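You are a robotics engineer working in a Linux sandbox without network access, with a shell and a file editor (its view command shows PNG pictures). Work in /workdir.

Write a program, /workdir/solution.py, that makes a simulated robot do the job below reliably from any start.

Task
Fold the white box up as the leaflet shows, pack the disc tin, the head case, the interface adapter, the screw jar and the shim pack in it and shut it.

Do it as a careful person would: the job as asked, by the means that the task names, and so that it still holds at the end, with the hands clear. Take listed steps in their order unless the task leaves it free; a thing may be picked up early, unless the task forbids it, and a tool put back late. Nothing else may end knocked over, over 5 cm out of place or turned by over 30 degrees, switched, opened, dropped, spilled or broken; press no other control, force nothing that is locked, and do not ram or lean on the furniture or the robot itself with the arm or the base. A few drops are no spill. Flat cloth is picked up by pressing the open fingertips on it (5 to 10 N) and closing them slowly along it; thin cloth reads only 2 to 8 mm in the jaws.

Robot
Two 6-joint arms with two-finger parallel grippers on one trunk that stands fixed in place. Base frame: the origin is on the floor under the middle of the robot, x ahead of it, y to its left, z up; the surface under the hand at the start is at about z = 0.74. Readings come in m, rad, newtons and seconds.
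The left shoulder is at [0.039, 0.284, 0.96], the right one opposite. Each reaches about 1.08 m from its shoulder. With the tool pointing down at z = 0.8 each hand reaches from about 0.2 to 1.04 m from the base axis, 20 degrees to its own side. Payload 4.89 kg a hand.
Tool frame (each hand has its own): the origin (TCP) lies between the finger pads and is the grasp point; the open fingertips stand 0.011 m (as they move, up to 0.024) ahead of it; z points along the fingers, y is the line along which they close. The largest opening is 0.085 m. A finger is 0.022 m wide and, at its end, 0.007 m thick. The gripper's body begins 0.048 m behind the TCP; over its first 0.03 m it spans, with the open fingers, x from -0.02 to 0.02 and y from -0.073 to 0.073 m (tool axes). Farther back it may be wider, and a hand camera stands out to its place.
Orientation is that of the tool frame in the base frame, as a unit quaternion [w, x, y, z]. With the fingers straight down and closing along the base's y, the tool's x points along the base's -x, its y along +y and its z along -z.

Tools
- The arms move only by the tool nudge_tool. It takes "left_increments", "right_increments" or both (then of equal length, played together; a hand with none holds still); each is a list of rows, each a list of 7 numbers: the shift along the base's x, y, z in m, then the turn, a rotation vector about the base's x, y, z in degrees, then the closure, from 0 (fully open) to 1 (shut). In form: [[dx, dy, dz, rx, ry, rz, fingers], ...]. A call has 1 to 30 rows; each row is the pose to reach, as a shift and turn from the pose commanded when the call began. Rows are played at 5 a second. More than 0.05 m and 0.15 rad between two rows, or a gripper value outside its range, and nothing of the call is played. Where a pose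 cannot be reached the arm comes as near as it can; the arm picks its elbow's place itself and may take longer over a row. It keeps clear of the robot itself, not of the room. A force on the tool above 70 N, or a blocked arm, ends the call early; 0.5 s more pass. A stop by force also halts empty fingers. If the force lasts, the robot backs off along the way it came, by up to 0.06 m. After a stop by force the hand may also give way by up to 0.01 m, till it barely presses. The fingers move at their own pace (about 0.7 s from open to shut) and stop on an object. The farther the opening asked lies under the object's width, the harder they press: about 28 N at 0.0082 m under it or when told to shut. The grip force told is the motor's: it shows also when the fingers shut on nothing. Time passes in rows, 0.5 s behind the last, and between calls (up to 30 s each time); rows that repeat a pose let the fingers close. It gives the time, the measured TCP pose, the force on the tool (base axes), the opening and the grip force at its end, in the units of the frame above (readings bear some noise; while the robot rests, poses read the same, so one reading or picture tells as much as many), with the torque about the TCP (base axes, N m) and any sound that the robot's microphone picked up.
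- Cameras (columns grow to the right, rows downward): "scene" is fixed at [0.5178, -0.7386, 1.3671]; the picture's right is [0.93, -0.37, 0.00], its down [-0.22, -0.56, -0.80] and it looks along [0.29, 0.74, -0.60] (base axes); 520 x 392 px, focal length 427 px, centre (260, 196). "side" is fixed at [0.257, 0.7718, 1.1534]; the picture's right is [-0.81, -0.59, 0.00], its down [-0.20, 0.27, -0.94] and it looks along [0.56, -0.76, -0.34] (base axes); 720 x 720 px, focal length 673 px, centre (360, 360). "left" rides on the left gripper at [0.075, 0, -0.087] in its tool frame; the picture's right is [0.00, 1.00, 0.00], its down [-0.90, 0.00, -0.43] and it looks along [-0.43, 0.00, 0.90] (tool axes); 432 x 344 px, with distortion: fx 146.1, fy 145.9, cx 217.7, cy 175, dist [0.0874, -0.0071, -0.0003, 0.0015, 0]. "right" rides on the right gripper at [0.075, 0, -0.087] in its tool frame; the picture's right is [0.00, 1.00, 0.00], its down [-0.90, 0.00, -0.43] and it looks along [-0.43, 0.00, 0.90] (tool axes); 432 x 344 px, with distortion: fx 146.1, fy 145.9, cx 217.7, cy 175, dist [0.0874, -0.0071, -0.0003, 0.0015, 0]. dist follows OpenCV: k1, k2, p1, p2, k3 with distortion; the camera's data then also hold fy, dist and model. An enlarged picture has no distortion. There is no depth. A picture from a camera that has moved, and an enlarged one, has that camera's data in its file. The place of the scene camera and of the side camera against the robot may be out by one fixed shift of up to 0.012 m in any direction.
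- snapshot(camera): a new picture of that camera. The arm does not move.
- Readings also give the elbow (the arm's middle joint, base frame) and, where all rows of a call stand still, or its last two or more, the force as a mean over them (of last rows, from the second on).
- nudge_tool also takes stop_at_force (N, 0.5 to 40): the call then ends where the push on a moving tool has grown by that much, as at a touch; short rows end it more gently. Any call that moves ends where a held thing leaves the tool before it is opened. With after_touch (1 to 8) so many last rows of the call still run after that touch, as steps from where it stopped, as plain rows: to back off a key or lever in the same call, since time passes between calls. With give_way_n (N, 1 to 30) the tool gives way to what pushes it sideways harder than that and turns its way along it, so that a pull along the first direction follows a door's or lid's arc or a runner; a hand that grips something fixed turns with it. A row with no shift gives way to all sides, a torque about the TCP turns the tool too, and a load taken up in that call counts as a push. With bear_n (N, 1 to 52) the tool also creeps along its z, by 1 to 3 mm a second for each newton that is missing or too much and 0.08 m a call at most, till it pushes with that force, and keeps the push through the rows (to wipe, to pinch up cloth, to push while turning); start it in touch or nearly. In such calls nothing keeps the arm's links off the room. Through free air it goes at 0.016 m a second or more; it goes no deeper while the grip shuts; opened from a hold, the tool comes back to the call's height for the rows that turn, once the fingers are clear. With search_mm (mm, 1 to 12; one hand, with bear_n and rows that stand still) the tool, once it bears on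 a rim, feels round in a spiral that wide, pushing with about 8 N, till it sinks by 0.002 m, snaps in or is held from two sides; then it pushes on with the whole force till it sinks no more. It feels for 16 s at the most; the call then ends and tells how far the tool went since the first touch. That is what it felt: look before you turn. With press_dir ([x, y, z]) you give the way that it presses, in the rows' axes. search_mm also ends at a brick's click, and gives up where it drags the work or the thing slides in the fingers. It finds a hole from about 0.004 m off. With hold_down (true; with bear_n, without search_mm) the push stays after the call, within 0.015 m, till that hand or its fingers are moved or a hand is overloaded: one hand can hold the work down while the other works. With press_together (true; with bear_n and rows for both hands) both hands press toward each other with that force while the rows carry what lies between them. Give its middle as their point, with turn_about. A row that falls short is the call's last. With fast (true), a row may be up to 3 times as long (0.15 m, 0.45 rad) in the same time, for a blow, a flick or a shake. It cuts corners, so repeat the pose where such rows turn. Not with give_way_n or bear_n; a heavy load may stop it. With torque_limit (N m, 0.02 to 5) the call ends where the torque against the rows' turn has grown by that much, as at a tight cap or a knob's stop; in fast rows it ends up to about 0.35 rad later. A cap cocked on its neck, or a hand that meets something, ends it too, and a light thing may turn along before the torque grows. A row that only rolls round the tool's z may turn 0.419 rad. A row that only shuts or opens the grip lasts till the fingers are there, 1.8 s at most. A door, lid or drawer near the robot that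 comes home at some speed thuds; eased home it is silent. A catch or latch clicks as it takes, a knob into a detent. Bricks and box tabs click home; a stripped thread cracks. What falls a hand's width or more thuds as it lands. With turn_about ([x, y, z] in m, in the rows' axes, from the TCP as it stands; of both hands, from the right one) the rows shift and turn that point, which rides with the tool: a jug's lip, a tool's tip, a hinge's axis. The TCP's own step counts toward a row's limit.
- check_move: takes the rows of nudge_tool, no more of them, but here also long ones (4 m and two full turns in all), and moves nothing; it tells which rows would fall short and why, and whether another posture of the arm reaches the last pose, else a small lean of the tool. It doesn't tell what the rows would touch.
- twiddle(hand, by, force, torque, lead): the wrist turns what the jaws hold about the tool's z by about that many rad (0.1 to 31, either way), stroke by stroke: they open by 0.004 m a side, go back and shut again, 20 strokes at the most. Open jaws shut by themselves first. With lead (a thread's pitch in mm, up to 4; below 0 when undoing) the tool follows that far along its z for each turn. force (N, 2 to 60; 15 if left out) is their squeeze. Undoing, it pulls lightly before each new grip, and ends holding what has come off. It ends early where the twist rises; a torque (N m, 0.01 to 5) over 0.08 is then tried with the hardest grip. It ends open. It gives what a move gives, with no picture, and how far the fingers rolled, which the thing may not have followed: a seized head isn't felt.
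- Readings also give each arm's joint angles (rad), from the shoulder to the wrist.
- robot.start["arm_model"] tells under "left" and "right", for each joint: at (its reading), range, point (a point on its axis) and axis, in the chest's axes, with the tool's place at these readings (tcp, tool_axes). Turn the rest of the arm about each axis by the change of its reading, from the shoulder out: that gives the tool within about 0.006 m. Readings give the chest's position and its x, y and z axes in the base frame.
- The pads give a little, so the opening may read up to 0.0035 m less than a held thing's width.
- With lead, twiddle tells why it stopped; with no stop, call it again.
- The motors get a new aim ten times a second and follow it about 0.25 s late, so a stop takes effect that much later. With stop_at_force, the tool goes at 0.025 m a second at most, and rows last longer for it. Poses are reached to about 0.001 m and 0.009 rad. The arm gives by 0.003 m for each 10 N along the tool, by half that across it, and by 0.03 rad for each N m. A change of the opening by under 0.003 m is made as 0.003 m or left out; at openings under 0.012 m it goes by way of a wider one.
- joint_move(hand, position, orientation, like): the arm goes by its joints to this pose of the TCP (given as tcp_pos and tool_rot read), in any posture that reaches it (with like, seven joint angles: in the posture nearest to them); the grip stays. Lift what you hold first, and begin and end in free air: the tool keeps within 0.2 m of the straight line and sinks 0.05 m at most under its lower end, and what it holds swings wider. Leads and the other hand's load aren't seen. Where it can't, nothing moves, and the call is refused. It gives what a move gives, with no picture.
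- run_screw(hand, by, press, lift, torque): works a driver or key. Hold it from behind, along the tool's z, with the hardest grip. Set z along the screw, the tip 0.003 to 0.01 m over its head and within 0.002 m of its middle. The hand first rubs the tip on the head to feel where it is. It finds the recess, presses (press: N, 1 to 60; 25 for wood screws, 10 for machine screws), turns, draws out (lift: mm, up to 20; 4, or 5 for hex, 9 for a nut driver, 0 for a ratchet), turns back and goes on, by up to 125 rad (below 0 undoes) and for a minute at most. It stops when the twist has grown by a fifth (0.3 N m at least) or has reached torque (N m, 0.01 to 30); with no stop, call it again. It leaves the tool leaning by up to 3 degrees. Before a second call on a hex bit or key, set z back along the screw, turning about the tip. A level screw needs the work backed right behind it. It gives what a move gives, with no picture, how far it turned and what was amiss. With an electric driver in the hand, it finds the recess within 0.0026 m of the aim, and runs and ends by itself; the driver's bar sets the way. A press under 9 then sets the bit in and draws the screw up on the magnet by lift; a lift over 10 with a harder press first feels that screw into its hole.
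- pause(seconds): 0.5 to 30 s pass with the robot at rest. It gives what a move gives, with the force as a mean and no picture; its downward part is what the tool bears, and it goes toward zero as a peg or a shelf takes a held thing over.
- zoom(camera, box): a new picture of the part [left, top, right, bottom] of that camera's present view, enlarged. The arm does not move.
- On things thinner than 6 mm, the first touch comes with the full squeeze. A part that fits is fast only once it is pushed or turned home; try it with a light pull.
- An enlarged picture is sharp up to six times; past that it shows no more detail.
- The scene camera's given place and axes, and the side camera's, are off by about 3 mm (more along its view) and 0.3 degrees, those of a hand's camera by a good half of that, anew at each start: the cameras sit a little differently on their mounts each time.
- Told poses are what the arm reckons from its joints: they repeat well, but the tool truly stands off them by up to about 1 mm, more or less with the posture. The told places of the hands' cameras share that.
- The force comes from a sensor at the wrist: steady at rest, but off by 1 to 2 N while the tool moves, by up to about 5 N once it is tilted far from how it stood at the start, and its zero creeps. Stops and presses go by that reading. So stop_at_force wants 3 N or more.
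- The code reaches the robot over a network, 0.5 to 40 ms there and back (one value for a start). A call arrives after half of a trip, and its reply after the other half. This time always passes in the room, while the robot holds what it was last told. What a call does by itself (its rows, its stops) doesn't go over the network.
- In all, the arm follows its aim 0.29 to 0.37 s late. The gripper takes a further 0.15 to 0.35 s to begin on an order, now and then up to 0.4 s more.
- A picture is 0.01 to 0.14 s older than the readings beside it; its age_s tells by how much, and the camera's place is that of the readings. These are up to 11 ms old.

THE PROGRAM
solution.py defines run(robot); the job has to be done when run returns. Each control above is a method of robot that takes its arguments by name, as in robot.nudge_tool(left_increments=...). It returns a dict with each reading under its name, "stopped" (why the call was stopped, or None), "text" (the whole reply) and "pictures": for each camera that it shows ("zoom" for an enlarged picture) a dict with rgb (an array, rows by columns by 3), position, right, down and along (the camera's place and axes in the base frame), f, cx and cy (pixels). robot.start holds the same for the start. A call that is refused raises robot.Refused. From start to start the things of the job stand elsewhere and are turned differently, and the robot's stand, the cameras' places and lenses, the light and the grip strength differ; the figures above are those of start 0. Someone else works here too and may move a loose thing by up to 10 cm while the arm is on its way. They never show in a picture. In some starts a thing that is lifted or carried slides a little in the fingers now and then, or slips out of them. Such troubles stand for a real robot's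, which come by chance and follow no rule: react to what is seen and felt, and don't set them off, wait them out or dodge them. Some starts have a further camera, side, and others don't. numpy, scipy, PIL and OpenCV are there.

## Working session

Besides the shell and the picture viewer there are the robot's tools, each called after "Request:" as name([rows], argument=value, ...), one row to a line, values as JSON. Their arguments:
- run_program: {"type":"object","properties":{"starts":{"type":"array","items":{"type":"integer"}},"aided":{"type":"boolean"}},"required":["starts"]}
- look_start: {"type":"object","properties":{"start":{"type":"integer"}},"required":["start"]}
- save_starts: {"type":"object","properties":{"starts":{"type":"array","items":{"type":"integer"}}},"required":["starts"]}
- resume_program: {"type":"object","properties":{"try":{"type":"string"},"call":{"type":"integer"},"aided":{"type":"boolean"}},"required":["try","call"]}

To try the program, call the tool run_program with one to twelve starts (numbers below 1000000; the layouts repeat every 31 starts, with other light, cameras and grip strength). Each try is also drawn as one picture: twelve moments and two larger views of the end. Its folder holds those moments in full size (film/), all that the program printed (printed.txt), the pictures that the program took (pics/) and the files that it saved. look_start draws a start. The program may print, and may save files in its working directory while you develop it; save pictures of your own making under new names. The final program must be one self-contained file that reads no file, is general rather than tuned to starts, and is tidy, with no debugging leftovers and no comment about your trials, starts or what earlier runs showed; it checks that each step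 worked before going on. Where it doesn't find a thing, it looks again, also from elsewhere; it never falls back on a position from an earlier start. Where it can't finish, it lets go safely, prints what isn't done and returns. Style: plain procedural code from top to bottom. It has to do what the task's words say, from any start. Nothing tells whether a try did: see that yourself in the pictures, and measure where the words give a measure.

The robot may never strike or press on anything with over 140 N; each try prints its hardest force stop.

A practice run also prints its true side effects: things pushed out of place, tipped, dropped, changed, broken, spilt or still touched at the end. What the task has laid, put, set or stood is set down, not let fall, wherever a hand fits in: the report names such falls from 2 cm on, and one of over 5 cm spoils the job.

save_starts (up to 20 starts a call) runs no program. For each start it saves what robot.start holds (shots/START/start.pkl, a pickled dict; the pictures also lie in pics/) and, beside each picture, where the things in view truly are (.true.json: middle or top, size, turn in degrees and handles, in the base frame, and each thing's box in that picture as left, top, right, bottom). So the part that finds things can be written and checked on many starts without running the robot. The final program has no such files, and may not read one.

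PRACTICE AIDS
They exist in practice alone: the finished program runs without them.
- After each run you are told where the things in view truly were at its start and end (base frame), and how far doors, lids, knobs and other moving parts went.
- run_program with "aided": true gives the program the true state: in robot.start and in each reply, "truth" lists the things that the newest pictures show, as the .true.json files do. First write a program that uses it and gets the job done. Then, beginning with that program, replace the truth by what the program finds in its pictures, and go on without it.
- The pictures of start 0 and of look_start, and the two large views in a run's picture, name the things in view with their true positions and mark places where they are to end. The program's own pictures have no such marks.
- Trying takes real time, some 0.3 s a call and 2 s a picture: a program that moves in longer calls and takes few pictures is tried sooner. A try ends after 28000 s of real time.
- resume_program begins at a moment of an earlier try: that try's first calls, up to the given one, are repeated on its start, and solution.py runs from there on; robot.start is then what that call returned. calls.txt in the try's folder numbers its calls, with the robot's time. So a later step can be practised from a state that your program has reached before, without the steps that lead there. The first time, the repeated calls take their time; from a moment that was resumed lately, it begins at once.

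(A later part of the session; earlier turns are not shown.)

```bash
cd /workdir; cat dev/lib0.py
```

```text
import numpy as np, cv2, time, re
from scipy.spatial.transform import Rotation as Rot
HANDS=('left','right')
S={}
np.set_printoptions(suppress=True)
_log=open('log.txt','w')
def print(*a):
    _log.write(' '.join(map(str,a))+'\n'); _log.flush()
def quatR(q): return Rot.from_quat([q[1],q[2],q[3],q[0]]).as_matrix()
def Rquat(R):
    q=Rot.from_matrix(R).as_quat(); return [float(q[3]),float(q[0]),float(q[1]),float(q[2])]
def rv(v): return Rot.from_rotvec(np.asarray(v,float)).as_matrix()
def Rx(a): return rv([np.radians(a),0,0])
def Ry(a): return rv([0,np.radians(a),0])
def Rz(a): return rv([0,0,np.radians(a)])
DOWN=np.diag([-1.,1,-1])
def init(robot):
    S['robot']=robot; S['r']=robot.start; S['cmd']={}; S['grip']={}; S['truth']={}; S['n']=0
    for h in HANDS:
        S['cmd'][h]=pose(h); S['grip'][h]=float(np.clip(1-robot.start[h+'_opening']/0.085,0,1)) if robot.start[h+'_opening']>0.006 else 1.0
    note(robot.start)
def note(r):
    S['n']+=1
    if 'left_tcp_pos' in r: S['r']=r
    for t in r.get('truth',[]): S['truth'][t['name']]=t; t['n']=S['n']
    return r
def pose(h):
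    r=S['r']; return np.array(r[h+'_tcp_pos'],float),quatR(r[h+'_tool_rot'])
def force(h): return np.array(S['r'][h+'_ft_force'],float)
def sync(h): S['cmd'][h]=pose(h)
def play(paths,v=0.045,w=0.145,**kw):
    """paths: hand -> list of (p,R,grip) waypoints (equal length)"""
    for h in paths: sync(h)
    hs=list(paths); n=len(paths[hs[0]]); rows={h:[] for h in hs}
    prev={h:(*S['cmd'][h],S['grip'][h]) for h in hs}
    for i in range(n):
        k=1; nxt={}
        for h in hs:
            p,R,g=paths[h][i]
            p=prev[h][0] if p is None else np.asarray(p,float); R=prev[h][1] if R is None else R; g=prev[h][2] if g is None else g
            nxt[h]=(p,R,g)
            k=max(k,int(np.ceil(np.linalg.norm(p-prev[h][0])/v-1e-6)),int(np.ceil(Rot.from_matrix(R@prev[h][1].T).magnitude()/w-1e-6)))
        for h in hs:
            d=Rot.from_matrix(nxt[h][1]@prev[h][1].T).as_rotvec()
            for j in range(1,k+1):
                t=j/k; rows[h].append((prev[h][0]+t*(nxt[h][0]-prev[h][0]),rv(d*t)@prev[h][1],nxt[h][2]))
        prev=nxt
    N=len(rows[hs[0]]); i=0
    while i<N:
        m=min(30,N-i)
        args={}
        while True:
            if all(Rot.from_matrix(x[1]@S['cmd'][h][1].T).magnitude()<2.9 for h in hs for x in rows[h][i:i+m]): break
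            m-=1
        for h in hs:
            p0,R0=S['cmd'][h]
            args[h+'_increments']=[[*map(float,p-p0),*map(float,np.degrees(Rot.from_matrix(R@R0.T).as_rotvec())),float(g)] for p,R,g in rows[h][i:i+m]]
        r=note(S['robot'].nudge_tool(**args,**kw))
        for h in hs:
            S['cmd'][h]=rows[h][i+m-1][:2]; S['grip'][h]=rows[h][i+m-1][2]
        extra=[l for l in r['text'].split('\n') if not l.startswith(('time_s','left_','right_','chest','left joints','right joints','stops so far'))]
        if (r['stopped'] or extra) and 'as much as was asked' not in str(r['stopped']): print('  #',S['n']-1,str(extra)[:250])
        if r['stopped'] or 'bear_n' in kw:
            for h in hs: sync(h)
            if r['stopped'] and 'held thing left' in r['stopped'] and not S.get('carrying'):
                k=int(re.search(r'stopped in row (\d+)',r['text']).group(1)); i+=max(1,k-1); continue
            if r['stopped']: return r
        i+=m
    return r
def move(h,p=None,R=None,g=None,**kw): return play({h:[(p,R,g)]},**kw)
def snap(c): return note(S['robot'].snapshot(camera=c))['pictures'][c]
def zoom(c,box): return note(S['robot'].zoom(camera=c,box=[int(b) for b in box]))['pictures']['zoom']
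def project(pic,P):
    d=np.asarray(P,float)-pic['position']; z=d@pic['along']; x=d@pic['right']/z; y=d@pic['down']/z
    if pic.get('dist') is not None:
        k1,k2,p1,p2,k3=pic['dist']; r2=x*x+y*y; s=1+k1*r2+k2*r2**2+k3*r2**3
        x,y=x*s+2*p1*x*y+p2*(r2+2*x*x),y*s+p1*(r2+2*y*y)+2*p2*x*y
    return np.stack([pic['f']*x+pic['cx'],pic.get('fy',pic['f'])*y+pic['cy']],-1)
def zoomat(c,P,size):
    pic={k:np.array(v) if isinstance(v,list) else v for k,v in S['cams'][c].items()}
    u=project(pic,P); r=size/2*pic['f']/np.linalg.norm(np.asarray(P)-pic['position']); H,W=pic['rgb'].shape[:2]
    return zoom(c,[max(0,u[0]-r*W/H),max(0,u[1]-r),min(W,u[0]+r*W/H),min(H,u[1]+r)])
def boxframe():
    b=S['truth']['white box']; c=np.array(b['centre'],float); c[2]=0.74
    return c,Rz(b['yaw'])
def angles():
    T=S['truth']; b=T['white box']
    return str((b['centre'],b['yaw'],b['tilt']))+' '+', '.join('%s %.0f%s'%(''.join(w[0].upper()+w[1:2] for w in n[10:].split()),t['now'],'' if t['n']==S['n'] else '?') for n,t in sorted(T.items()) if 'now' in t and abs(t['now'])>1.9 and not any(k in n for k in S.get('hide',())))
def ik(h,p,R):
    """joint angles (6) in the starting posture and the stretch of the arm (1 = straight)"""
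    s=1 if h=='left' else -1
    W=np.asarray(p,float)-0.242*R[:,2]-[0.06,0.42*s,0.96]
    d=np.hypot(W[0],W[1]); phi=np.arctan2(W[1],W[0])+s*np.arcsin(min(1,0.134/d))
    u=np.array([np.cos(phi),np.sin(phi),0]); n=np.array([-u[1],u[0],0])
    a5=np.cross(R[:,2],n); sn=np.linalg.norm(a5); a5/=sn
    P=W-0.1*a5; r,z=P@u,P[2]; D=np.hypot(r,z)
    el=np.arccos(np.clip((D*D-0.425**2-0.392**2)/(2*0.425*0.392),-1,1))
    q2=np.arctan2(r,z)-np.arctan2(0.392*np.sin(el),0.425+0.392*np.cos(el))
    q4=q2+el+np.arctan2(a5[2],a5@u)
    q5=np.arccos(np.clip(-s*R[:,2]@n,-1,1))
    q6=s*np.arctan2(np.cross(-a5,R[:,0])@(-R[:,2]),-a5@R[:,0])
    return np.array([-s*phi,q2,el,q4,q5,q6]),D/0.817
def touch(h,d,dist,f=4,v=0.004):
    p,R=pose(h)
    return move(h,p+np.asarray(d,float)*dist,None,None,v=v,stop_at_force=f)
def bear(h,f,n=6,**kw):
    p,R=pose(h)
    return play({h:[(p,R,None)]*n},bear_n=f,**kw)
def show(tag,h=None):
    s='[%d] %s '%(S['n']-1,tag)
    for k in ([h] if h else HANDS): s+=' %s p%s F%s'%(k[0],np.round(S['Rb'].T@(pose(k)[0]-S['c'])*1000).astype(int),np.round(S['Rb'].T@force(k),1))
    print(s,angles())

UP=np.array([0,0,1.])
def unit(v): v=np.asarray(v,float); return v/np.linalg.norm(v)
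def orient(z,x):
    z=unit(z); x=unit(np.asarray(x,float)-z*(z@x)); return np.stack([x,np.cross(z,x),z],1)
def lean(az,tilt,cam=1):
    """wrist displaced toward azimuth az (box frame); cam=1: camera on the upper side"""
    u=np.array([np.cos(np.radians(az)),np.sin(np.radians(az)),0]); a=np.radians(tilt)
    return orient(-u*np.sin(a)-UP*np.cos(a),cam*(-u*np.cos(a)+UP*np.sin(a)))
def at(P,R,pt=(0,0,24),g=None):
    """waypoint that puts the tool point pt (mm) on the box-frame point P (mm)"""
    return S['c']+S['Rb']@(np.asarray(P,float)-R@np.asarray(pt,float))/1000,S['Rb']@R,g
def rel(h,d,g=None): return pose(h)[0]+S['Rb']@np.asarray(d,float)/1000,None,g
def reframe(): S['c'],S['Rb']=boxframe()
def look(cam,P=(0,0,30),size=0.35):
    if cam not in S['cams']: S['cams'][cam]=snap(cam)
    zoomat(cam,S['c']+S['Rb']@np.array(P)/1000,size)
def hold(h,P,R,f=20,g=1):
    low=(11*np.sign(-R[2,0]) if abs(R[2,0])>0.02 else 0,0,24)
    play({h:[at(np.add(P,[0,0,70]),R,low,g),at(np.add(P,[0,0,22]),R,low,g)]})
    play({h:[at(np.add(P,[0,0,1]),R,low,g)]},v=0.006)
    bear(h,f,n=4,hold_down=True,press_dir=[0,0,-1])
def corner(H,u,L,th,tilt,s=12.5):
    t=np.radians(th); a=np.radians(tilt); e=u*np.cos(t)+UP*np.sin(t); n=u*np.sin(t)-UP*np.cos(t)
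    return np.asarray(H,float)+L*e+1.5*n-s*(e if th>90-tilt else u*np.sin(a)+UP*np.cos(a))
def slant(az,tilt,axis=(0,1,0),cam=1):
    """wrist toward az; the flat +x face of the fingers holds the crease direction"""
    u=np.array([np.cos(np.radians(az)),np.sin(np.radians(az)),0]); a=np.radians(tilt)
    z=-u*np.sin(a)-UP*np.cos(a); x=np.cross(z,axis); return orient(z,cam*x*np.sign(x[2]))
TIP=np.array([[x,y,z] for x in(-11,11) for y,z in((-6,24),(6,24),(-13,18),(13,18))],float)
def lead(R,d):
    """the point of the shut fingertips that is foremost in direction d"""
    return TIP[np.argmax(TIP@R.T@np.asarray(d,float))]
def arc(H,u,R,a0,a1,rho=36,step=6):
    """waypoints of shut fingertips that swing a flap (hinge point H, lying along u) from angle a0 to a1"""
    out=[]
    for a in np.radians(np.linspace(a0,a1,int(np.ceil(abs(a1-a0)/step))+1)):
        e=np.cos(a)*u+np.sin(a)*UP; n=-np.sin(a)*u+np.cos(a)*UP
        out.append(at(np.asarray(H,float)+rho*e-n*(1.5+max(TIP@R.T@n)-R@top(R)@n),R,top(R)))
    return out
X=np.array([1.,0,0]); Y=np.array([0,1.,0])
def top(R): return np.array([11*np.sign(R[2,0]),0,24])
```

```bash
cd /workdir; cat dev/st.py
```

```text
F,B='right','left'; CB=(11,0,24)
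class Stop(Exception): pass
def up(h,d=90,g=None): return rel(h,[0,0,d],g)
def carry(target,yaw):
    reframe(); c,Rb=S['c'],S['Rb']
    RL=Rz(-90)@DOWN; RR=Rz(90)@DOWN; T=(0,0,11)
    play({B:[at([0,322,70],RL,T,0),at([0,322,12],RL,T)],F:[at([0,-192,70],RR,T,0),at([0,-192,12],RR,T)]})
    play({B:[at([0,318,0.8],RL,T)],F:[at([0,-187,0.8],RR,T)]},v=0.004)
    play({B:[at([0,314.5,0.8],RL,T)],F:[at([0,-182.5,0.8],RR,T)]},v=0.002); show('clamped')
    a0=np.degrees(np.arctan2(Rb[1,0],Rb[0,0])); path={B:[],F:[]}
    for t in np.linspace(0,1,int(max(np.linalg.norm(target-c)/0.012,abs(yaw-a0)/3))+2)[1:]:
        S['c'],S['Rb']=c+t*(target-c),Rz(a0+t*(yaw-a0))
        path[B].append(at([0,314.5,0.8],RL,T)); path[F].append(at([0,-182.5,0.8],RR,T))
    play(path); show('carried')
    play({B:[at([0,322,2],RL,T),at([0,322,90],RL,T)],F:[at([0,-192,2],RR,T),at([0,-192,90],RR,T)]},v=0.03); show('free')
RF=lean(-90,20,-1); RBH=lean(90,20,-1)
def wait(t): note(S['robot'].pause(seconds=t))
def far_side(t=10):
    reframe(); R=slant(55,53)
    play({F:[at([-105,0,90],RF,g=1),at([-105,0,12],RF,CB)],B:[at([140,30,110],R,CB,1),at([142,30,60],R,CB)]})
    play({F:[at([-105,0,-12],RF,CB)]},v=0.005); show('seesaw')
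    play({B:[at([140,30,25],R,CB),at([118,30,20],R,CB)]},v=0.015)
    play({F:[at([-105,0,20],RF,CB)]},v=0.008); show('released')
    hold(F,[10,-40,3],RF,25); show('held'); reframe()
    H=[86.5,30,1.5]
    play({B:arc(H,X,R,35,152,step=8)},v=0.01); wait(t); show('far side',B)
    play({B:arc(H,X,R,146,60,step=15)+[at([130,30,100],R,CB)]}); show('rest',B)
def near_side(t=10):
    R=slant(140,48,cam=-1); H=[-86.5,30,1.5]
    play({B:[at([0,130,110],Rx(-35)@DOWN),at([-145,30,70],R,top(R)),at([-145,30,-16],R,top(R))]})
    play({B:arc(H,-X,R,-22,152,step=8)},v=0.01); wait(t); show('near side',B)
    play({B:arc(H,-X,R,146,60,step=15)+[at([-130,30,100],R,top(R))]}); show('rest',B)
def mix(R0,R1,t): return rv(Rot.from_matrix(R1@R0.T).as_rotvec()*np.clip(t,0,1))@R0
def tipat(P,R,n):
    P=np.asarray(P)-n*(max(TIP@R.T@n)-24*R[:,2]@n)
    P[2]=max(P[2],5+24*R[2,2]-min(TIP@R[2]))
    return at(P,R,g=1)
def ang(n): return S['truth'].get('white box '+n,{}).get('now',90)
def ear(h,sx,sy,to=152,side=82,t=0):
    R0=slant(sy*(90-45*sx),35,cam=sx); sg=np.radians(side)
    s=np.array([sx*np.cos(sg),0,np.sin(sg)]); m=np.array([-sx*np.sin(sg),0,np.cos(sg)])
    def way(e,dz=0):
        a=np.radians(e); d=sy*Y*np.cos(a)+m*np.sin(a); n=-sy*Y*np.sin(a)+m*np.cos(a)
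        return tipat(np.array([sx*86.5,sy*73.2,1.5+dz])+10*s+40*d-1.5*n,mix(R0,DOWN,(e-20)/70),n)
    play({h:[way(-35,75),way(-35)]})
    play({h:[way(e) for e in np.r_[-20:50:10,52:to:12,to]]},v=0.012); t and wait(t); show('ear',h)
    play({h:[way(e) for e in(125,100,75,55)]+[way(55,70)]},v=0.03); show('rest',h)
def swap(h,P):
    k=B if h==F else F
    hold(h,P,RF if h==F else RBH,25)
    play({k:[up(k,80)]}); show('swapped')
def grip_g(w): return 1-w/85
def tipz(w): return 24-57+np.sqrt(57**2-max(w/2-6,0)**2)
def ey(a): a=np.radians(a); return np.array([0,-np.cos(a),np.sin(a)])
def prebend():
    def way(a,f,out=0,g=None):
        e=ey(a+f); n=ey(a+f+90); P=np.array([-65,-76.7,1.5])+48*ey(a)+6.8*ey(a+f-min(13,f/2))+26*e
        z=unit(X-0.36*e-n*0.47*max(0,1-(a+f)/85))
        return at(P-out*X,orient(z,-e),g=g)
    def via(pts,n=4): return [way(*(np.array(p)+(np.array(q)-p)*t)) for p,q in zip(pts,pts[1:]) for t in np.linspace(0,1,n+1)[1:]]
    p,R,g=way(0,0,40,0.68)
    play({F:[(p+[-0.02,0,0.09],R,g),(p,R,g),way(0,0)]}); show('fork',F)
    play({F:via([(0,0),(88,0)],12)},v=0.012); show('wall up',F)
    play({F:[way(88,0,g=1)]*3}); show('gripped %.1f'%(S['r'][F+'_opening']*1000),F)
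    play({F:via([(88,0),(94,35)],5)},v=0.012); show('bent',F)
    play({F:via([(94,35),(70,52),(45,78)])},v=0.012); show('back',F)
    play({F:via([(45,78),(20,112),(8,140)])},v=0.012); wait(5); show('creased %.1f'%(S['r'][F+'_opening']*1000),F); look('side')
    play({F:via([(8,140),(30,88)],6)},v=0.012)
    play({F:[way(30,88,g=0.65)]*3+[way(30,88,55)]}); show('let go',F)
def close_wall():
    def way(P,t,w): return at([0,*P],Rx(t)@DOWN,(0,-w/2,tipz(w)),grip_g(w))
    def vee(f):
        b=min(f,90); l=np.interp(f,[100,125,140],[23,28,38])
        I=(np.array([0,-76.7,49.5])+6.8*ey(90+b)+l*ey(90+f)+np.interp(f,[64,90,120,135],[-1.5,2.5,2.5,0])*ey(180+f))[1:]
        O=np.array([-76.7,np.interp(f,[64,90,120,140],[34,31,28,19])]); d=I-O
        return way(O,np.degrees(np.arctan2(d[1],d[0])),np.hypot(*d))
    def tell(s): show(s+' %.1f %s'%(S['r'][F+'_opening']*1000,S['r'][F+'_grip_force']),F)
    play({F:[(pose(F)[0]+[0,0,0.08],None,0),way((-150,60),40,85),way((-135,14),40,85)]}); show('behind',F)
    P=[way((-76.7,1.5)+33*ey(a)[1:]-0.5*ey(a+90)[1:],np.interp(a,[54,87],[40,52]),85) for a in(30,42,54,64,72,80,86)]
    play({F:P+[way((-79,34),52,w) for w in range(80,44,-5)]+[vee(60)]},v=0.008); tell('nested')
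    for fs in((66,72,78,84,90),(97,104,111,118),(124,129),(133,137,140)):
        play({F:[vee(f) for f in fs]},v=0.006); tell('close %d'%fs[-1])
    play({F:[way((-78.5,z),0,w) for z,w in((15,33),(10,33),(5.5,33))]},v=0.006); tell('low')
    for ws in((29,26),(22,19),(16,13),(10,6)):
        play({F:[way((min(-78.5,-73.3-w/2),np.interp(w,[10,28],[8.5,5.5])),0,w) for w in ws]},v=0.006); tell('pinch %d'%ws[-1])
        if np.linalg.norm(force(F))>40: return
    play({F:[(None,None,1)]*3}); tell('pinch')
def ez(a): a=np.radians(a); return np.array([0,np.cos(a),np.sin(a)])
def lidpt(bw,lc,a,d=0,x=0): return np.array([x,76.5,1.5])+48*ez(bw)+a*ez(bw+lc)+d*ez(bw+lc+90)
def tell(s,h): show(s+' %.1f %s'%(S['r'][h+'_opening']*1000,S['r'][h+'_grip_force']),h)
def raise_lid():
    RH=lean(-90,36,-1); hold(F,[0,14,3],RH,25)
    def way(T,out=0):
        bw=min(T-np.clip(T/3,0,8),90); R=lean(np.interp(T,[55,100],[150,90]),np.interp(T,[55,100,170],[52,58,25]),-1)
        return at(lidpt(bw,T-bw,np.interp(T,[90,120],[90,125]),-np.interp(T,[0,60,100],[28,16,10]),np.interp(T,[85,115],[-100,0])-out),R,g=1)
    p=way(-3,45)
    play({B:[(p[0]+[0,0,0.12],p[1],1),p,way(0,6)]}); show('under',B)
    play({B:[way(T) for T in range(4,129,4)]},v=0.02); show('lid up',B); peek()
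    play({F:[(pose(F)[0]-0.1*pose(F)[1][:,2],None,None),at([0,-190,130],RH)]}); show('F off',B)
    play({B:[way(T) for T in range(132,177,4)]},v=0.02); wait(6); show('lid down',B); peek()
    p=way(100)
    play({B:[way(T) for T in range(172,99,-8)]+[(p[0]+S['Rb']@[0,0.12,-0.02],None,None)]},v=0.02); show('rest',B); peek(); wait(10); peek()
def peek():
    look('side',(0,110,110),0.3); show('   peek',B)
def wing(s,bw,lc,to=105):
    def way(w,g=None,up=0):
        D=s*X*np.cos(np.radians(w))+ez(bw+lc+90)*np.sin(np.radians(w))
        return at(lidpt(bw,lc,98+up,0,s*82.2)+21*D,orient(-ez(bw+lc),-s*D),g=g)
    play({B:[way(0,0.45,110),way(0)]}); show('over wing',B)
    play({B:[way(0,0.9)]*2+[way(w) for w in np.linspace(0,to,11)]}); tell('wing',B)
    play({B:[way(w) for w in np.linspace(to,55,5)]+[way(55,0.7)]*2+[way(55,None,110)]}); show('rest',B)
def flap(bw,lc,to=120):
    def way(f,g=None,up=0):
        b=bw-0.2*f; e=ez(b+lc+f); z=unit(-e-0.36*X)
        return at(lidpt(b,lc,143.1,0,25)+15*e-up*z,orient(z,-X),g=g)
    play({B:[way(0,0.45,70),way(0)]}); show('over flap',B)
    play({B:[way(0,1)]*2+[way(f) for f in np.linspace(0,to,16)]}); wait(2); tell('flap',B); look('side',(0,60,80),0.45)
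    play({B:[way(f) for f in np.linspace(to,65,8)]+[way(65,0.65)]*2+[way(65,None,70)]}); show('rest',B)
def pinch_flap(bw,lc):
    def vee(T,f,back=0):
        k=(T-bw-lc); b,c=bw+0.65*k,lc+0.35*k
        O=lidpt(b,c,143.1-28,-1.5); I=lidpt(b,c,143.1)+28*ez(T+f)-1.5*ez(T+f+90); d=I-O; w=np.linalg.norm(d)
        R=Rx(-np.degrees(np.arctan2(d[2],-d[1])))@DOWN
        return at(O+back*Y,R,(0,w/2,tipz(w)),grip_g(w))
    T0=bw+lc; p=vee(92,60); q=vee(T0,60); q=(q[0],None,None)
    play({B:[(pose(B)[0]+[0,0.1,0.05],S['Rb']@DOWN,p[2]),(q[0]+S['Rb']@[0,0.075,0.04],p[1],p[2]),(q[0]+S['Rb']@[0,0.06,0],p[1],p[2])]}); show('behind',B)
    play({B:[(q[0]+S['Rb']@[0,0.02,0.005],None,None),p]},v=0.012); show('nested',B); look('side',(0,60,80),0.45)
    for fs in((68,76,84,92,100),(110,120,130,140),(150,160,170,178)):
        play({B:[vee(92,f) for f in fs]}); tell('close %d'%fs[-1],B)
    play({B:[(None,None,1)]*2}); wait(6); tell('pinched',B)
    play({B:[vee(92,f) for f in(150,125,100,80)]+[(q[0]+S['Rb']@[0,0.06,0.03],p[1],p[2])]},v=0.025); show('rest',B)
RH=lean(-90,36,-1)
def lidway(T,out=0):
    bw=min(T-np.clip(T/3,0,8),90); R=lean(np.interp(T,[30,100],[112,90]),np.interp(T,[55,100,170],[60,58,25]),-1)
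    return at(lidpt(bw,T-bw,np.interp(T,[0,40,120],[108,100,125]),-np.interp(T,[0,30,100],[29,14,10]),np.interp(T,[85,115],[-100,0]))+out*np.array([-0.8,0.6,0]),R,g=1)
def under_lid():
    p=lidway(-2,42)
    play({B:[(p[0]+[0,0,0.14],p[1],1),p,lidway(-1)]}); show('under',B)
def raise_plate():
    under_lid()
    play({B:[lidway(T) for T in range(4,89,4)]},v=0.02); show('plate up',B); peek()
    play({B:[lidway(T) for T in range(80,19,-10)]+[lidway(20,60)]},v=0.03); show('rest',B); peek()
def flap2(T0=36):
    def way(T,f,g=None,out=0):
        e=ez(T+f); return at(lidpt(T,0,143.1)+(22+out)*e,orient(-e,-X),g=g)
    def push(f,w,dz=0):
        P=lidpt(0,0,143.1)+np.interp(f,[108,150],[24,31])*ez(f)-1.5*ez(f+90); P[2]=max(P[2],6.5)
        return at(P+dz*UP,Rx(min(18,np.degrees(np.arcsin((P[2]-6.5)/70))))@DOWN,(0,w/2,tipz(w)),grip_g(w))
    p=way(T0,0,0,60)
    play({B:[(pose(B)[0]+[0,0.08,0.08],None,0),p,way(T0,0)]}); show('over flap',B); look('side',(0,200,80),0.4)
    play({B:[way(T0,0,1)]*3}); tell('grip',B)
    play({B:[way(np.interp(f,[0,90],[T0,0.3]),f) for f in np.linspace(0,108,19)]},v=0.015); tell('flap',B); look('side',(0,200,80),0.4)
    play({B:[push(108,w) for w in range(10,65,6)]}); tell('opened',B); look('side',(0,200,80),0.4)
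    play({B:[push(f,64) for f in range(114,181,6)]}); wait(6); tell('pressed',B); look('side',(0,200,80),0.4)
    play({B:[push(f,64) for f in range(170,99,-14)]+[push(100,64,110)]}); show('rest',B); look('side',(0,200,80),0.4)
def prefold():
    under_lid()
    play({B:[lidway(T) for T in range(4,123,4)]+[lidway(122)]},v=0.02); show('lid up',B); peek()
    play({F:[(pose(F)[0]-0.1*pose(F)[1][:,2],None,None),at([0,-190,130],RH)]}); show('F off',B)
    play({B:[lidway(T) for T in range(126,167,4)]},v=0.02); show('entering',B); peek()
    play({B:[lidway(T) for T in range(168,179,2)]},v=0.02); wait(6); show('lid down',B); peek()
    p=lidway(100)
    play({B:[lidway(T) for T in range(172,99,-8)]+[(p[0]+S['Rb']@[0,0.12,-0.02],None,None)]},v=0.02); show('rest',B); peek()
def wing(s,bw=51,lc=49,to=84):
    def way(w,g=None,up=0):
        D=s*X*np.cos(np.radians(w))+ez(bw+lc+90)*np.sin(np.radians(w))
        return at(lidpt(bw,lc,98+up,0,s*82.2)+31*D,orient(-ez(bw+lc),-s*D),g=g)
    play({B:[way(0,0.3,80),way(0)]}); show('over wing',B)
    play({B:[way(0,0.9)]*3+[way(w) for w in np.linspace(0,to,11)]}); wait(3); tell('wing',B); peek()
    play({B:[way(w) for w in np.linspace(to,48,5)]+[way(48,0.75)]*2+[way(48,None,80)]}); show('rest',B)
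def shut():
    RS={F:lean(180,25,-1),B:slant(45,25)}; sg={F:-1,B:1}
    def way(h,T,w,back=0,out=0,up=0):
        bw=min(90,51+0.68*(T-100)); a=np.radians(w)
        P=lidpt(bw,T-bw,114,21*np.sin(a)-1.5*np.cos(a)-back,sg[h]*(82.2+21*np.cos(a)+1.5*np.sin(a)+out))
        return at(P+up*UP,RS[h],top(RS[h]),1)
    def both(L,**kw): return play({h:[way(h,*a) for a in L] for h in HANDS},**kw)
    play({F:[up(F,60),at([-150,-60,250],lean(-135,20,-1),g=1)]})
    both([(100,48,40,25,70),(100,48,40,25),(100,48,35)]); show('behind'); peek()
    both([(100,48),(106,48),(112,48),(116,48)],v=0.012); show('cradle'); peek()
    both([(116,w) for w in range(54,103,6)],v=0.012); show('pinch'); peek()
    for Ts in((120,124,128,132),(136,140,144),(148,152,156,159)):
        both([(T,102) for T in Ts],v=0.012); show('lid %d'%Ts[-1]); peek()
    both([(159,102,0,12),(159,102,0,15,60)],v=0.012); show('released'); peek()
    R=lean(90,15,-1)
    play({F:[at([-150,-150,200],RF)],B:[at([20,0,150],R)]})
    play({B:[at(lidpt(90,lc,122,-3),R) for lc in range(60,91,3)]},v=0.008); show('pressed',B); peek()
    bear(B,15,press_dir=[0,0,-1]); show('borne',B)
    play({B:[up(B,100)]}); show('off',B); wait(20); peek()
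def shut():
    sg={F:-1,B:1}
    def way(h,T,x,d,up=0):
        bw=min(90,51+0.72*(T-100)); R=Ry(sg[h]*np.interp(T,[100,130],[9,15]))@Rx(25 if h==F else -10)@DOWN
        return at(lidpt(bw,T-bw,90,d+sg[h]*np.interp(T,[100,130],[3,0]),sg[h]*x)+up*UP,R,top(R),1)
    def both(L,**kw): return play({h:[way(h,*a) for a in L] for h in HANDS},**kw)
    play({F:[up(F,60),at([-150,-60,200],lean(-135,20,-1),g=1)],B:[(None,None,1),at([135,70,200],DOWN)]})
    both([(100,130,23,60),(100,130,23),(100,116,23)]); show('beside'); peek()
    both([(100,110,24),(100,104,27),(100,98,30)],v=0.006); show('half'); peek()
    both([(100,92,32),(100,86,32),(100,81.5,32)],v=0.006); show('pinch'); peek()
    for Ts in((106,112,118,124,130),(134,138,142),(146,150,153)):
        both([(T,81.5,np.interp(T,[100,150],[32,28])) for T in Ts],v=0.012); show('lid %d'%Ts[-1]); peek()
    both([(153,95,28),(153,105,28,70)],v=0.012); show('released'); peek()
    R=lean(90,15,-1)
    play({F:[at([-150,-150,200],RF)],B:[at([20,0,170],R)]})
    play({B:[at(lidpt(90,lc,122,-3),R) for lc in range(54,91,3)]},v=0.008); show('pressed',B); peek()
    bear(B,15,press_dir=[0,0,-1]); show('borne',B)
    play({B:[up(B,100)]}); show('off',B); wait(20); peek()
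def press_lid():
    R=lean(-90,32,-1); T=(-11,0,tipz(68))
    def way(bw,T,a=38):
        R=lean(90,np.interp(T,[124,180],[40,22]),-1); P=lidpt(bw,T-bw,a,-1.5); n=ez(T+90)
        return at(P-n*(max(TIP@R.T@n)-24*R[:,2]@n),R,g=1)
    p=way(65,124)
    play({F:[at([-100,-110,130],R,g=0.2),at([0,-100,90],R,T),at([0,-96,25],R,T)],B:[at([100,130,170],DOWN,g=1),(p[0]+[0,0.04,0.04],p[1],1),(p[0]+[0,0.015,0.01],p[1],1)]})
    play({F:[at([0,-78.5,25],R,T)]},v=0.008); show('stop'); peek()
    for L in (((65,124),(68,126)),((71,128),),((75,132),),((80,137),),((84,143),),((87,149),),((90,156),)):
        play({B:[way(*a) for a in L]},v=0.005); show('push')
    R=lean(90,22,-1)
    play({B:[up(B,25),at(lidpt(90,56,120,-3),R)]}); show('lifted',B); peek()
    play({B:[at(lidpt(90,lc,125,-3),R) for lc in range(60,91,3)]},v=0.008); show('pressed',B); peek()
    bear(B,15,press_dir=[0,0,-1]); show('borne',B)
    play({B:[up(B,100)],F:[rel(F,[0,-40,60])]}); show('off',B); wait(5); peek()
```

```bash
cd /workdir; for f in e13 e14 e15 e16 e17 e18 e19 e20 e21 e22 e23 e24 e25; do echo "## $f"; cat dev/$f.py; done; cat dry.py; cat ortho.py; ls runs | tail -40; ls shots/1 shots/1/pics; cat shots/1/pics/*scene*.true.json | head -c 3000
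```

```text
## e13
def run(robot):
    init(robot); S['cams']={}; reframe()
    RB=slant(55,53)
    H=[86.5,30,1.5]
    play({'left':arc(H,X,RB,85,35,step=12)},v=0.015); show('away','left')
    note(robot.pause(seconds=4)); show('later','left')
    for to in (135,135,150,165,175):
        play({'left':arc(H,X,RB,40,to,step=9)},v=0.01); show('fold %d'%to,'left')
        play({'left':arc(H,X,RB,to,to-25,step=12)},v=0.015); show('25 back','left')
        play({'left':arc(H,X,RB,to-25,40,step=12)},v=0.015); show('away','left')
    note(robot.pause(seconds=10)); show('later','left')
## e14
def run(robot):
    init(robot); S['cams']={}; reframe()
    play({'left':[rel('left',[0,8,0]),rel('left',[0,8,100])],'right':[rel('right',[0,-8,0]),rel('right',[0,-8,100])]},v=0.03)
    carry(np.array([0.579+0.0565,0.0,0.74]),0)
    reframe()
    play({F:[at([-40,-120,260],DOWN,(0,0,0))]})
    S['cams'][F]=snap(F); zoomat(F,S['c']+[0,-0.1,0],0.26); zoomat(F,S['c']+[0.08,-0.13,0],0.13)
    far_side(); near_side(); look('side')
    R=Rz(-90)@DOWN
    ear(B,-1,1,R); ear(B,1,1,R); look('side')
## e15
def run(robot):
    init(robot); S['cams']={}; reframe()
    ear(B,-1,1)
    if ang('left back ear')<50: return look('side')
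    ear(B,1,1); look('side')
    swap(B,[0,48,3]); reframe()
    ear(F,1,-1); ear(F,-1,-1); look('side')
    front_up(); roll_over(); look('side')
    play({F:[up(F,0,0.5)]*2+[up(F,80)]}); show('end'); look('side')
## e16
def run(robot):
    init(robot); S['cams']={}; reframe()
    far_side(10); near_side(25)
    ear(B,-1,1); ear(B,1,1)
    swap(B,[20,48,3]); reframe()
    ear(F,1,-1,t=3); ear(F,-1,-1,t=3); look('side')
    front_up(); wait(4)
    play({F:[up(F,70)]}); show('end'); look('side')
## e17
def run(robot):
    init(robot); S['cams']={}; reframe(); show('start',F)
    R=Rx(5)@DOWN
    move(F,*rel(F,[0,3,-7])[:1],v=0.004); show('down',F)
    for i in range(5):
        play({F:[rel(F,[0,-4,0])]},v=0.001,bear_n=8,press_dir=[0,0,-1]); show('back',F)
        if ang('left side')>88: break
    look('side')
    for a in(95,105,120,135,150):
        t=np.radians(a); n=np.array([0,np.cos(t),-np.sin(t)]); T=np.array([-38,-70,49.5])
        r=play({F:[tipat(T+30*np.array([0,np.sin(t),np.cos(t)])-1.5*n,R,n)]},v=0.004,stop_at_force=25); show('roll %d'%a,F)
        if r['stopped']: break
    look('side'); wait(5)
    play({F:[up(F,70)]}); show('end'); look('side')
## e18
def run(robot):
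    init(robot); S['cams']={}; reframe()
    close_wall(); look('side')
    play({F:[up(F,0,0.65)]*3+[up(F,80)]}); show('end'); look('side')
## e19
def run(robot):
    init(robot); S['cams']={}; reframe()
    RB=lean(90,15,-1); RO=lean(-90,35,-1)
    play({B:[up(B,15),at([0,0,25],RB,top(RB)),at([0,-50,11],RB,top(RB))],F:[(pose(F)[0]+[0,-0.08,0],None,1),at([0,-100,60],RO,top(RO)),at([0,-82,15],RO,top(RO))]}); show('ready')
    for yb,yf in((-60,-79),(-63,-77.5),(-66,-76),(-69,-75),(-72,-74)):
        r=play({B:[at([0,yb,11],RB,top(RB))],F:[at([0,yf,15],RO,top(RO))]},v=0.002); show('push %d'%yb)
    play({B:[at([0,-55,11],RB,top(RB)),at([0,-40,100],RB,top(RB))],F:[at([0,-90,15],RO,top(RO)),at([0,-120,100],RO,top(RO))]}); show('end'); look('scene',(0,-40,20),0.25)
## e20
def run(robot):
    init(robot); S['cams']={}; S['hide']=('front','inner','top','side'); reframe()
    move(B,*at([-60,200,160],DOWN,g=1))
    hold(F,[0,-21,3],RF,25)
    ear(B,-1,1,168,89,5); ear(B,1,1,168,89,5)
    raise_lid()
    bw,lc=52,15
    wing(-1,bw,lc); wing(1,bw,lc); look('side',(0,60,80),0.45)
    flap(bw,lc); pinch_flap(bw,lc); look('side',(0,60,80),0.45)
## e21
def run(robot):
    init(robot); S['cams']={}; S['hide']=('front','inner','top','side','ear'); reframe()
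    play({F:[up(F,60)]})
    raise_lid()
## e22
def run(robot):
    init(robot); S['cams']={}; S['hide']=('front','inner','top','side','ear'); reframe()
    play({F:[up(F,60)]})
    hold(F,[0,-14,3],RH,25)
    raise_plate(); flap2(); prefold()
## e23
def run(robot):
    init(robot); S['cams']={}; S['hide']=('front','inner','top'); reframe()
    hold(F,[0,-14,3],RH,25)
    play({B:[at([-60,170,270],DOWN,g=0.3)]})
    wing(-1); wing(1); shut()
## e24
def run(robot):
    init(robot); S['cams']={}; S['hide']=('front','inner','top','side','ear'); reframe()
    shut()
## e25
def run(robot):
    init(robot); S['cams']={}; S['hide']=('front','side','right'); reframe()
    press_lid()
"""dry run of solution.py: no physics; reports reach, joint range, clearances. usage: dry.py [x y yaw] """
import sys, pickle, json, numpy as np, os, importlib.util, glob
from scipy.spatial.transform import Rotation as Rot
from scipy.spatial import cKDTree
def qR(q): return Rot.from_quat([q[1],q[2],q[3],q[0]]).as_matrix()
def Rq(R): q=Rot.from_matrix(R).as_quat(); return [q[3],q[0],q[1],q[2]]
RANGE=np.array([[-2.967,2.967],[-1.658,1.954],[0.035,2.862],[-1.152,4.765],[-2.967,2.967],[-3.054,3.054]])
def arm(h,p,R):
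    s=1 if h=='left' else -1; B=np.array([0.06,0.42*s,0.96])
    W=np.asarray(p,float)-0.242*R[:,2]-B
    d=np.hypot(W[0],W[1]); phi=np.arctan2(W[1],W[0])+s*np.arcsin(min(1,0.134/d))
    u=np.array([np.cos(phi),np.sin(phi),0]); n=np.array([-u[1],u[0],0])
    a5=np.cross(R[:,2],n); sn=np.linalg.norm(a5); a5/=sn
    P=W-0.1*a5; r,z=P@u,P[2]; D=np.hypot(r,z)
    el=np.arccos(np.clip((D*D-0.425**2-0.392**2)/(2*0.425*0.392),-1,1))
    q2=np.arctan2(r,z)-np.arctan2(0.392*np.sin(el),0.425+0.392*np.cos(el))
    q4=q2+el+np.arctan2(a5[2],a5@u)
    q5=np.arccos(np.clip(-s*R[:,2]@n,-1,1))
    q6=s*np.arctan2(np.cross(-a5,R[:,0])@(-R[:,2]),-a5@R[:,0])
    E=B+0.425*(np.sin(q2)*u+np.cos(q2)*np.array([0,0,1])); W1=B+r*u+np.array([0,0,z])
    caps=[(E,W1,0.045),(W1+0.03*s*n,B+P,0.042),(B+P-0.05*a5,B+W,0.042),(B+W-0.05*R[:,2],p-0.13*R[:,2],0.042)]
    return np.array([-s*phi,q2,el,q4,q5,q6]),D/0.817,caps
def boxpts(x0,x1,y0,y1,z0,z1,st=6):
    g=[np.linspace(a,b,max(2,int(np.ceil((b-a)/st))+1)) for a,b in((x0,x1),(y0,y1),(z0,z1))]
    P=np.stack(np.meshgrid(*g,indexing='ij'),-1).reshape(-1,3)
    m=np.zeros(len(P),bool)
    for k,(a,b) in enumerate(((x0,x1),(y0,y1),(z0,z1))): m|=np.isclose(P[:,k],a)|np.isclose(P[:,k],b)
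    return P[m]
_g={}
def gripper(op):
    """surface points in tool frame, mm; op opening mm"""
    op=round(op/2)*2
    if op in _g: return _g[op]
    o=op/2; tip=24-13*(op/85)**2; P=[]
    for s in(1,-1):
        Q=[boxpts(-11,11,o,o+6.5,tip-6,tip,3),boxpts(-11,11,o,o+13,tip-44,tip-6,4)]
        for t in np.linspace(0,1,8):
            z=tip-49-t*(41-(24-tip)); yo=(o+29)*(1-t)+(65+8*op/85)*t; yi=(o+6)*(1-t)+10*t; w=15 if t<.3 else 20
            Q.append(boxpts(-w,w,yi,yo,z-5,z,7))
        Q=np.concatenate(Q); Q[:,1]*=s; P.append(Q)
    P+=[boxpts(-20,20,-55,55,-91,-66,8),boxpts(-37,37,-40,40,-140,-101,10),boxpts(-58,-35,-20,20,-126,-83,8),boxpts(68,100,-20,20,-126,-86,8)]
    _g[op]=np.concatenate(P); return _g[op]
def segd(P,a,b):
    t=np.clip((P-a)@(b-a)/((b-a)@(b-a)),0,1); return np.linalg.norm(P-a-t[:,None]*(b-a),axis=1)
class Mock:
    class Refused(Exception): pass
    def __init__(s,start,edge=0.579):
        s.start=start; s.edge=edge; s.n=0; s.t=0; s.verbose=True; s.bad=0
        s.P={h:(np.array(start[h+'_tcp_pos']),qR(start[h+'_tool_rot'])) for h in('left','right')}
        s.op={h:start[h+'_opening']*1000 for h in s.P}; s.q6={h:arm(h,*s.P[h])[0][5] for h in s.P}
    def reply(s):
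        r=dict(stopped=None,text='',time_s=s.t,truth=s.start.get('truth',[]),pictures={})
        for h,(p,R) in s.P.items():
            q=arm(h,p,R)[0]; q[5]=s.q6[h]
            r.update({h+'_tcp_pos':list(p),h+'_tool_rot':Rq(R),h+'_ft_force':[0,0,0],h+'_moment':[0,0,0],h+'_opening':s.op[h]/1000,h+'_grip_force':0,h+'_joint angles':[q[0],q[1],0,*q[2:]]})
        return r
    def check(s,worst):
        pts={};caps={}
        for h,(p,R) in s.P.items():
            q,st,caps[h]=arm(h,p,R); q[5]+=2*np.pi*round((s.q6[h]-q[5])/(2*np.pi)); s.q6[h]=q[5]
            if q[3]<-1.5: q[3]+=2*np.pi
            pts[h]=p+gripper(s.op[h])@R.T/1000
            def w(k,v): worst[k]=min(worst.get(k,9e9),v)
            w(h[0]+' reach',(1-st)*817); w(h[0]+' q5',np.degrees(min(q[4],np.pi-q[4]))-15)
            m=np.minimum(q-RANGE[:,0],RANGE[:,1]-q); m[2]=9; w(h[0]+' joint%d'%(np.argmin(m)+1),np.degrees(m.min()))
            W=p-0.242*R[:,2]; w(h[0]+' body',1000*(np.hypot(W[0]-0.06,W[1]-(0.42 if h=='left' else -0.42))-0.29))
            Q=pts[h]; dx=np.maximum(s.edge-Q[:,0],0); dz=Q[:,2]-0.74
            w(h[0]+' table',1000*np.where(dx>0,np.hypot(dx,np.maximum(dz,0)),dz).min()+8)
            for a,b,r in caps[h]:
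                for c in(a,b): w(h[0]+' armtable',1000*(np.hypot(max(s.edge-c[0],0),max(c[2]-0.74,0))-r))
        w('hands',1000*cKDTree(pts['left']).query(pts['right'][::3])[0].min())
        for h,k in(('left','right'),('right','left')):
            for a,b,r in caps[h]:
                w('arm-hand',1000*(segd(pts[k][::5],a,b).min()-r))
                for c,d,r2 in caps[k]: w('arms',1000*(segd(np.linspace(c,d,8),a,b).min()-r-r2)-20); worst.setdefault('_',99)
    def nudge_tool(s,left_increments=None,right_increments=None,**kw):
        s.n+=1; inc={'left':left_increments,'right':right_increments}; P0=dict(s.P); worst={}
        N=len(left_increments or right_increments); assert N<=30
        for i in range(N):
            for h,rows in inc.items():
                if rows:
                    r=rows[i]; p,R=P0[h][0]+r[:3],Rot.from_rotvec(np.radians(r[3:6])).as_matrix()@P0[h][1]
                    assert np.linalg.norm(p-s.P[h][0])<=0.0501 and Rot.from_matrix(R@s.P[h][1].T).magnitude()<=(0.419 if np.linalg.norm(p-s.P[h][0])<1e-6 and R[:,2]@s.P[h][1][:,2]>0.99999 else 0.15),(s.n,i)
                    s.P[h]=(p,R); s.op[h]=85*(1-r[6])
            s.check(worst)
        s.t+=N*0.2+0.5
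        bad={k:round(v) for k,v in worst.items() if v<10}
        if bad: s.bad+=1; print('call',s.n,'rows',N,bad)
        return s.reply()
    def snapshot(s,camera):
        s.n+=1; r=s.reply(); r['pictures']={camera:s.start['pictures'].get(camera,s.start['pictures']['scene'])}; return r
    def zoom(s,camera,box):
        s.n+=1; r=s.reply(); r['pictures']={'zoom':s.start['pictures'][camera]}; return r
    def pause(s,seconds): s.n+=1; s.t+=seconds; return s.reply()
def load():
    os.makedirs('/tmp/dry',exist_ok=True); os.chdir('/tmp/dry')
    sp=importlib.util.spec_from_file_location('sol','/workdir/solution.py'); m=importlib.util.module_from_spec(sp); sp.loader.exec_module(m); return m
if __name__=='__main__':
    a=[float(x) for x in sys.argv[1:]] or [0.648,0.05,-1]
    st=pickle.load(open('/workdir/shots/1/start.pkl','rb'))
    st['truth']=[dict(name='white box',centre=[a[0],a[1],0.741],yaw=a[2],tilt=0)]
    m=load(); r=Mock(st); m.run(r); print('calls',r.n,'time %.0f'%r.t)
import pickle,sys,numpy as np,cv2
sys.path.insert(0,'dev')
def project(pic,P):
    d=np.asarray(P,float)-pic['position']; z=d@pic['along']; x=d@pic['right']/z; y=d@pic['down']/z
    if pic.get('dist') is not None:
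        k1,k2,p1,p2,k3=pic['dist']; r2=x*x+y*y; s=1+k1*r2+k2*r2**2+k3*r2**3
        x,y=x*s+2*p1*x*y+p2*(r2+2*x*x),y*s+p1*(r2+2*y*y)+2*p2*x*y
    u=np.stack([pic['f']*x+pic['cx'],pic.get('fy',pic['f'])*y+pic['cy']],-1)
    u[z<=0.01]=-1
    return u
def ortho(pic,x0,x1,y0,y1,res,z=0.74):
    X,Y=np.meshgrid(np.arange(x1,x0,-res),np.arange(y1,y0,-res),indexing='ij')
    u=project(pic,np.stack([X,Y,np.full_like(X,z)],-1)).astype(np.float32)-0.5
    return cv2.remap(pic['rgb'],u[...,0],u[...,1],cv2.INTER_LINEAR)
if __name__=='__main__':
    ims=[]
    for s in range(31):
        d=pickle.load(open(f'shots/{s}/start.pkl','rb'))
        im=ortho(d['pictures']['scene'],0.4,1.3,-0.6,0.6,0.004).copy()
        for x in np.arange(0.5,1.3,0.1): cv2.line(im,(0,int((1.3-x)/0.004)),(300,int((1.3-x)/0.004)),(255,255,0) if abs(x-0.6)<0.01 else (0,160,160),1) if abs(x-0.6)<0.01 or abs(x-1)<0.01 else None
        cv2.putText(im,str(s),(3,15),0,0.5,(255,0,0),2); ims.append(im[:225,:300])
    ims+= [ims[0]*0]*5
    cv2.imwrite('m.png',np.vstack([np.hstack(ims[i*6:i*6+6]) for i in range(6)])[:,:,::-1])
003_start0
004_start1
005_start1
006_start1
007_start1
008_start1
008_start22
009_start1
009_start22
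010_start1
011_start23
012_start23
013_start1
014_start1
015_start1
016_start1
017_start1
018_start1
019_start1
020_start1
021_start1
022_start1
023_start1
024_start1
025_start1
026_start1
027_start1
028_start1
029_start1
030_start1
031_start1
032_start1
033_start1
034_start1
035_start1
036_start1
037_start1
shots/1:
pics
start.pkl

shots/1/pics:
000_left.json
000_left.png
000_left.true.json
000_right.json
000_right.png
000_right.true.json
000_scene.json
000_scene.png
000_scene.true.json
000_side.json
000_side.png
000_side.true.json
{"time_s": 0.0, "things": [{"name": "white box", "centre": [0.762, -0.059, 0.741], "size": [0.173, 0.153, 0.003], "yaw": -4.0, "tilt": 0, "foot_top_z": [0.74, 0.743], "box": [240, 183, 326, 238]}, {"name": "disc tin", "centre": [0.851, 0.344, 0.748], "size": [0.053, 0.053, 0.017], "yaw": -104.0, "tilt": 0, "foot_top_z": [0.74, 0.757], "box": [147, 283, 172, 306]}, {"name": "white box inside", "top": [0.762, -0.057, 0.743], "size": [0.146, 0.116], "yaw": -4.0}, {"name": "head case", "centre": [0.949, 0.269, 0.749], "size": [0.048, 0.036, 0.018], "yaw": 97.0, "tilt": 0, "foot_top_z": [0.74, 0.758], "box": [135, 247, 159, 268]}, {"name": "interface adapter", "centre": [0.648, -0.348, 0.748], "size": [0.051, 0.032, 0.016], "yaw": -95.0, "tilt": 0, "foot_top_z": [0.74, 0.756], "box": [356, 159, 373, 173]}, {"name": "screw jar", "centre": [0.916, -0.324, 0.75], "size": [0.032, 0.032, 0.021], "yaw": 75.0, "tilt": 0, "foot_top_z": [0.74, 0.761], "box": [275, 138, 285, 149]}, {"name": "shim pack", "centre": [0.614, -0.242, 0.748], "size": [0.042, 0.024, 0.016], "yaw": 46.0, "tilt": 0, "foot_top_z": [0.74, 0.756], "box": [353, 182, 371, 194]}, {"name": "white box inner wall", "centre": [0.752, -0.214, 0.741], "handles": [[0.751, -0.229, 0.741]], "moves":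 "turns", "axis": [-1.0, 0.07, 0.0], "pivot": [0.753, -0.19, 0.741], "now": 0.0, "shut_open": [90.0, 0.0], "box": [283, 167, 342, 194]}, {"name": "white box wall top", "centre": [0.754, -0.187, 0.741], "moves": "turns", "axis": [-1.0, 0.07, 0.0], "pivot": [0.754, -0.183, 0.741], "now": -0.0, "shut_open": [90.0, 0.0], "box": [282, 175, 335, 196]}, {"name": "white box front wall", "centre": [0.755, -0.16, 0.741], "moves": "turns", "axis": [-1.0, 0.07, 0.0], "pivot": [0.757, -0.136, 0.741], "now": -0.0, "shut_open": [90.0, 0.0], "box": [272, 175, 335, 205]}, {"name": "white box left front ear", "centre": [0.645, -0.154, 0.741], "handles": [[0.653, -0.177, 0.741]], "moves": "turns", "axis": [-1.0, 0.07, 0.0], "pivot": [0.646, -0.125, 0.741], "now": -0.0, "shut_open": [90.0, 0.0], "box": [327, 195, 348, 212]}, {"name": "white box right front ear", "centre": [0.866, -0.169, 0.741], "handles": [[0.86, -0.191, 0.741]], "moves": "turns", "axis": [-1.0, 0.07, 0.0], "pivot": [0.868, -0.14, 0.741], "now": -0.0, "shut_open": [90.0, 0.0], "box": [257, 170, 281, 184]}, {"name": "white box left lid wing", "centre": [0.676, 0.146, 0.741], "handles": [[0.663, 0.158, 0.741]], "moves": "turns", "axis": [0.07, 1.0, 0.0], "pivot": [0.694, 0.142, 0.741], "now": 0.0, "shut_open": [90.0, 0.0], "box": [253, 249, 288, 286]}, {"name": "white box left back ear", "centre": [0.659, 0.048, 0.741], "handles": [[0.67, 0.068, 0.741]], "moves": "turns", "axis": [1.0, -0.07, 0.0], "pivot": [0.656, 0.021, 0.741], "now": 0.0, "shut_open": [90.0, 0.0], "box": [286, 237, 313, 256]}, {"name": "white box left side", "centre": [0.652, -0.052, 0.741], "moves": "turns", "axis": [0.07, 1.0, 0.0], "pivot": [0.676, -0.053, 0.741], "now": 0.0, "shut_open":
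```

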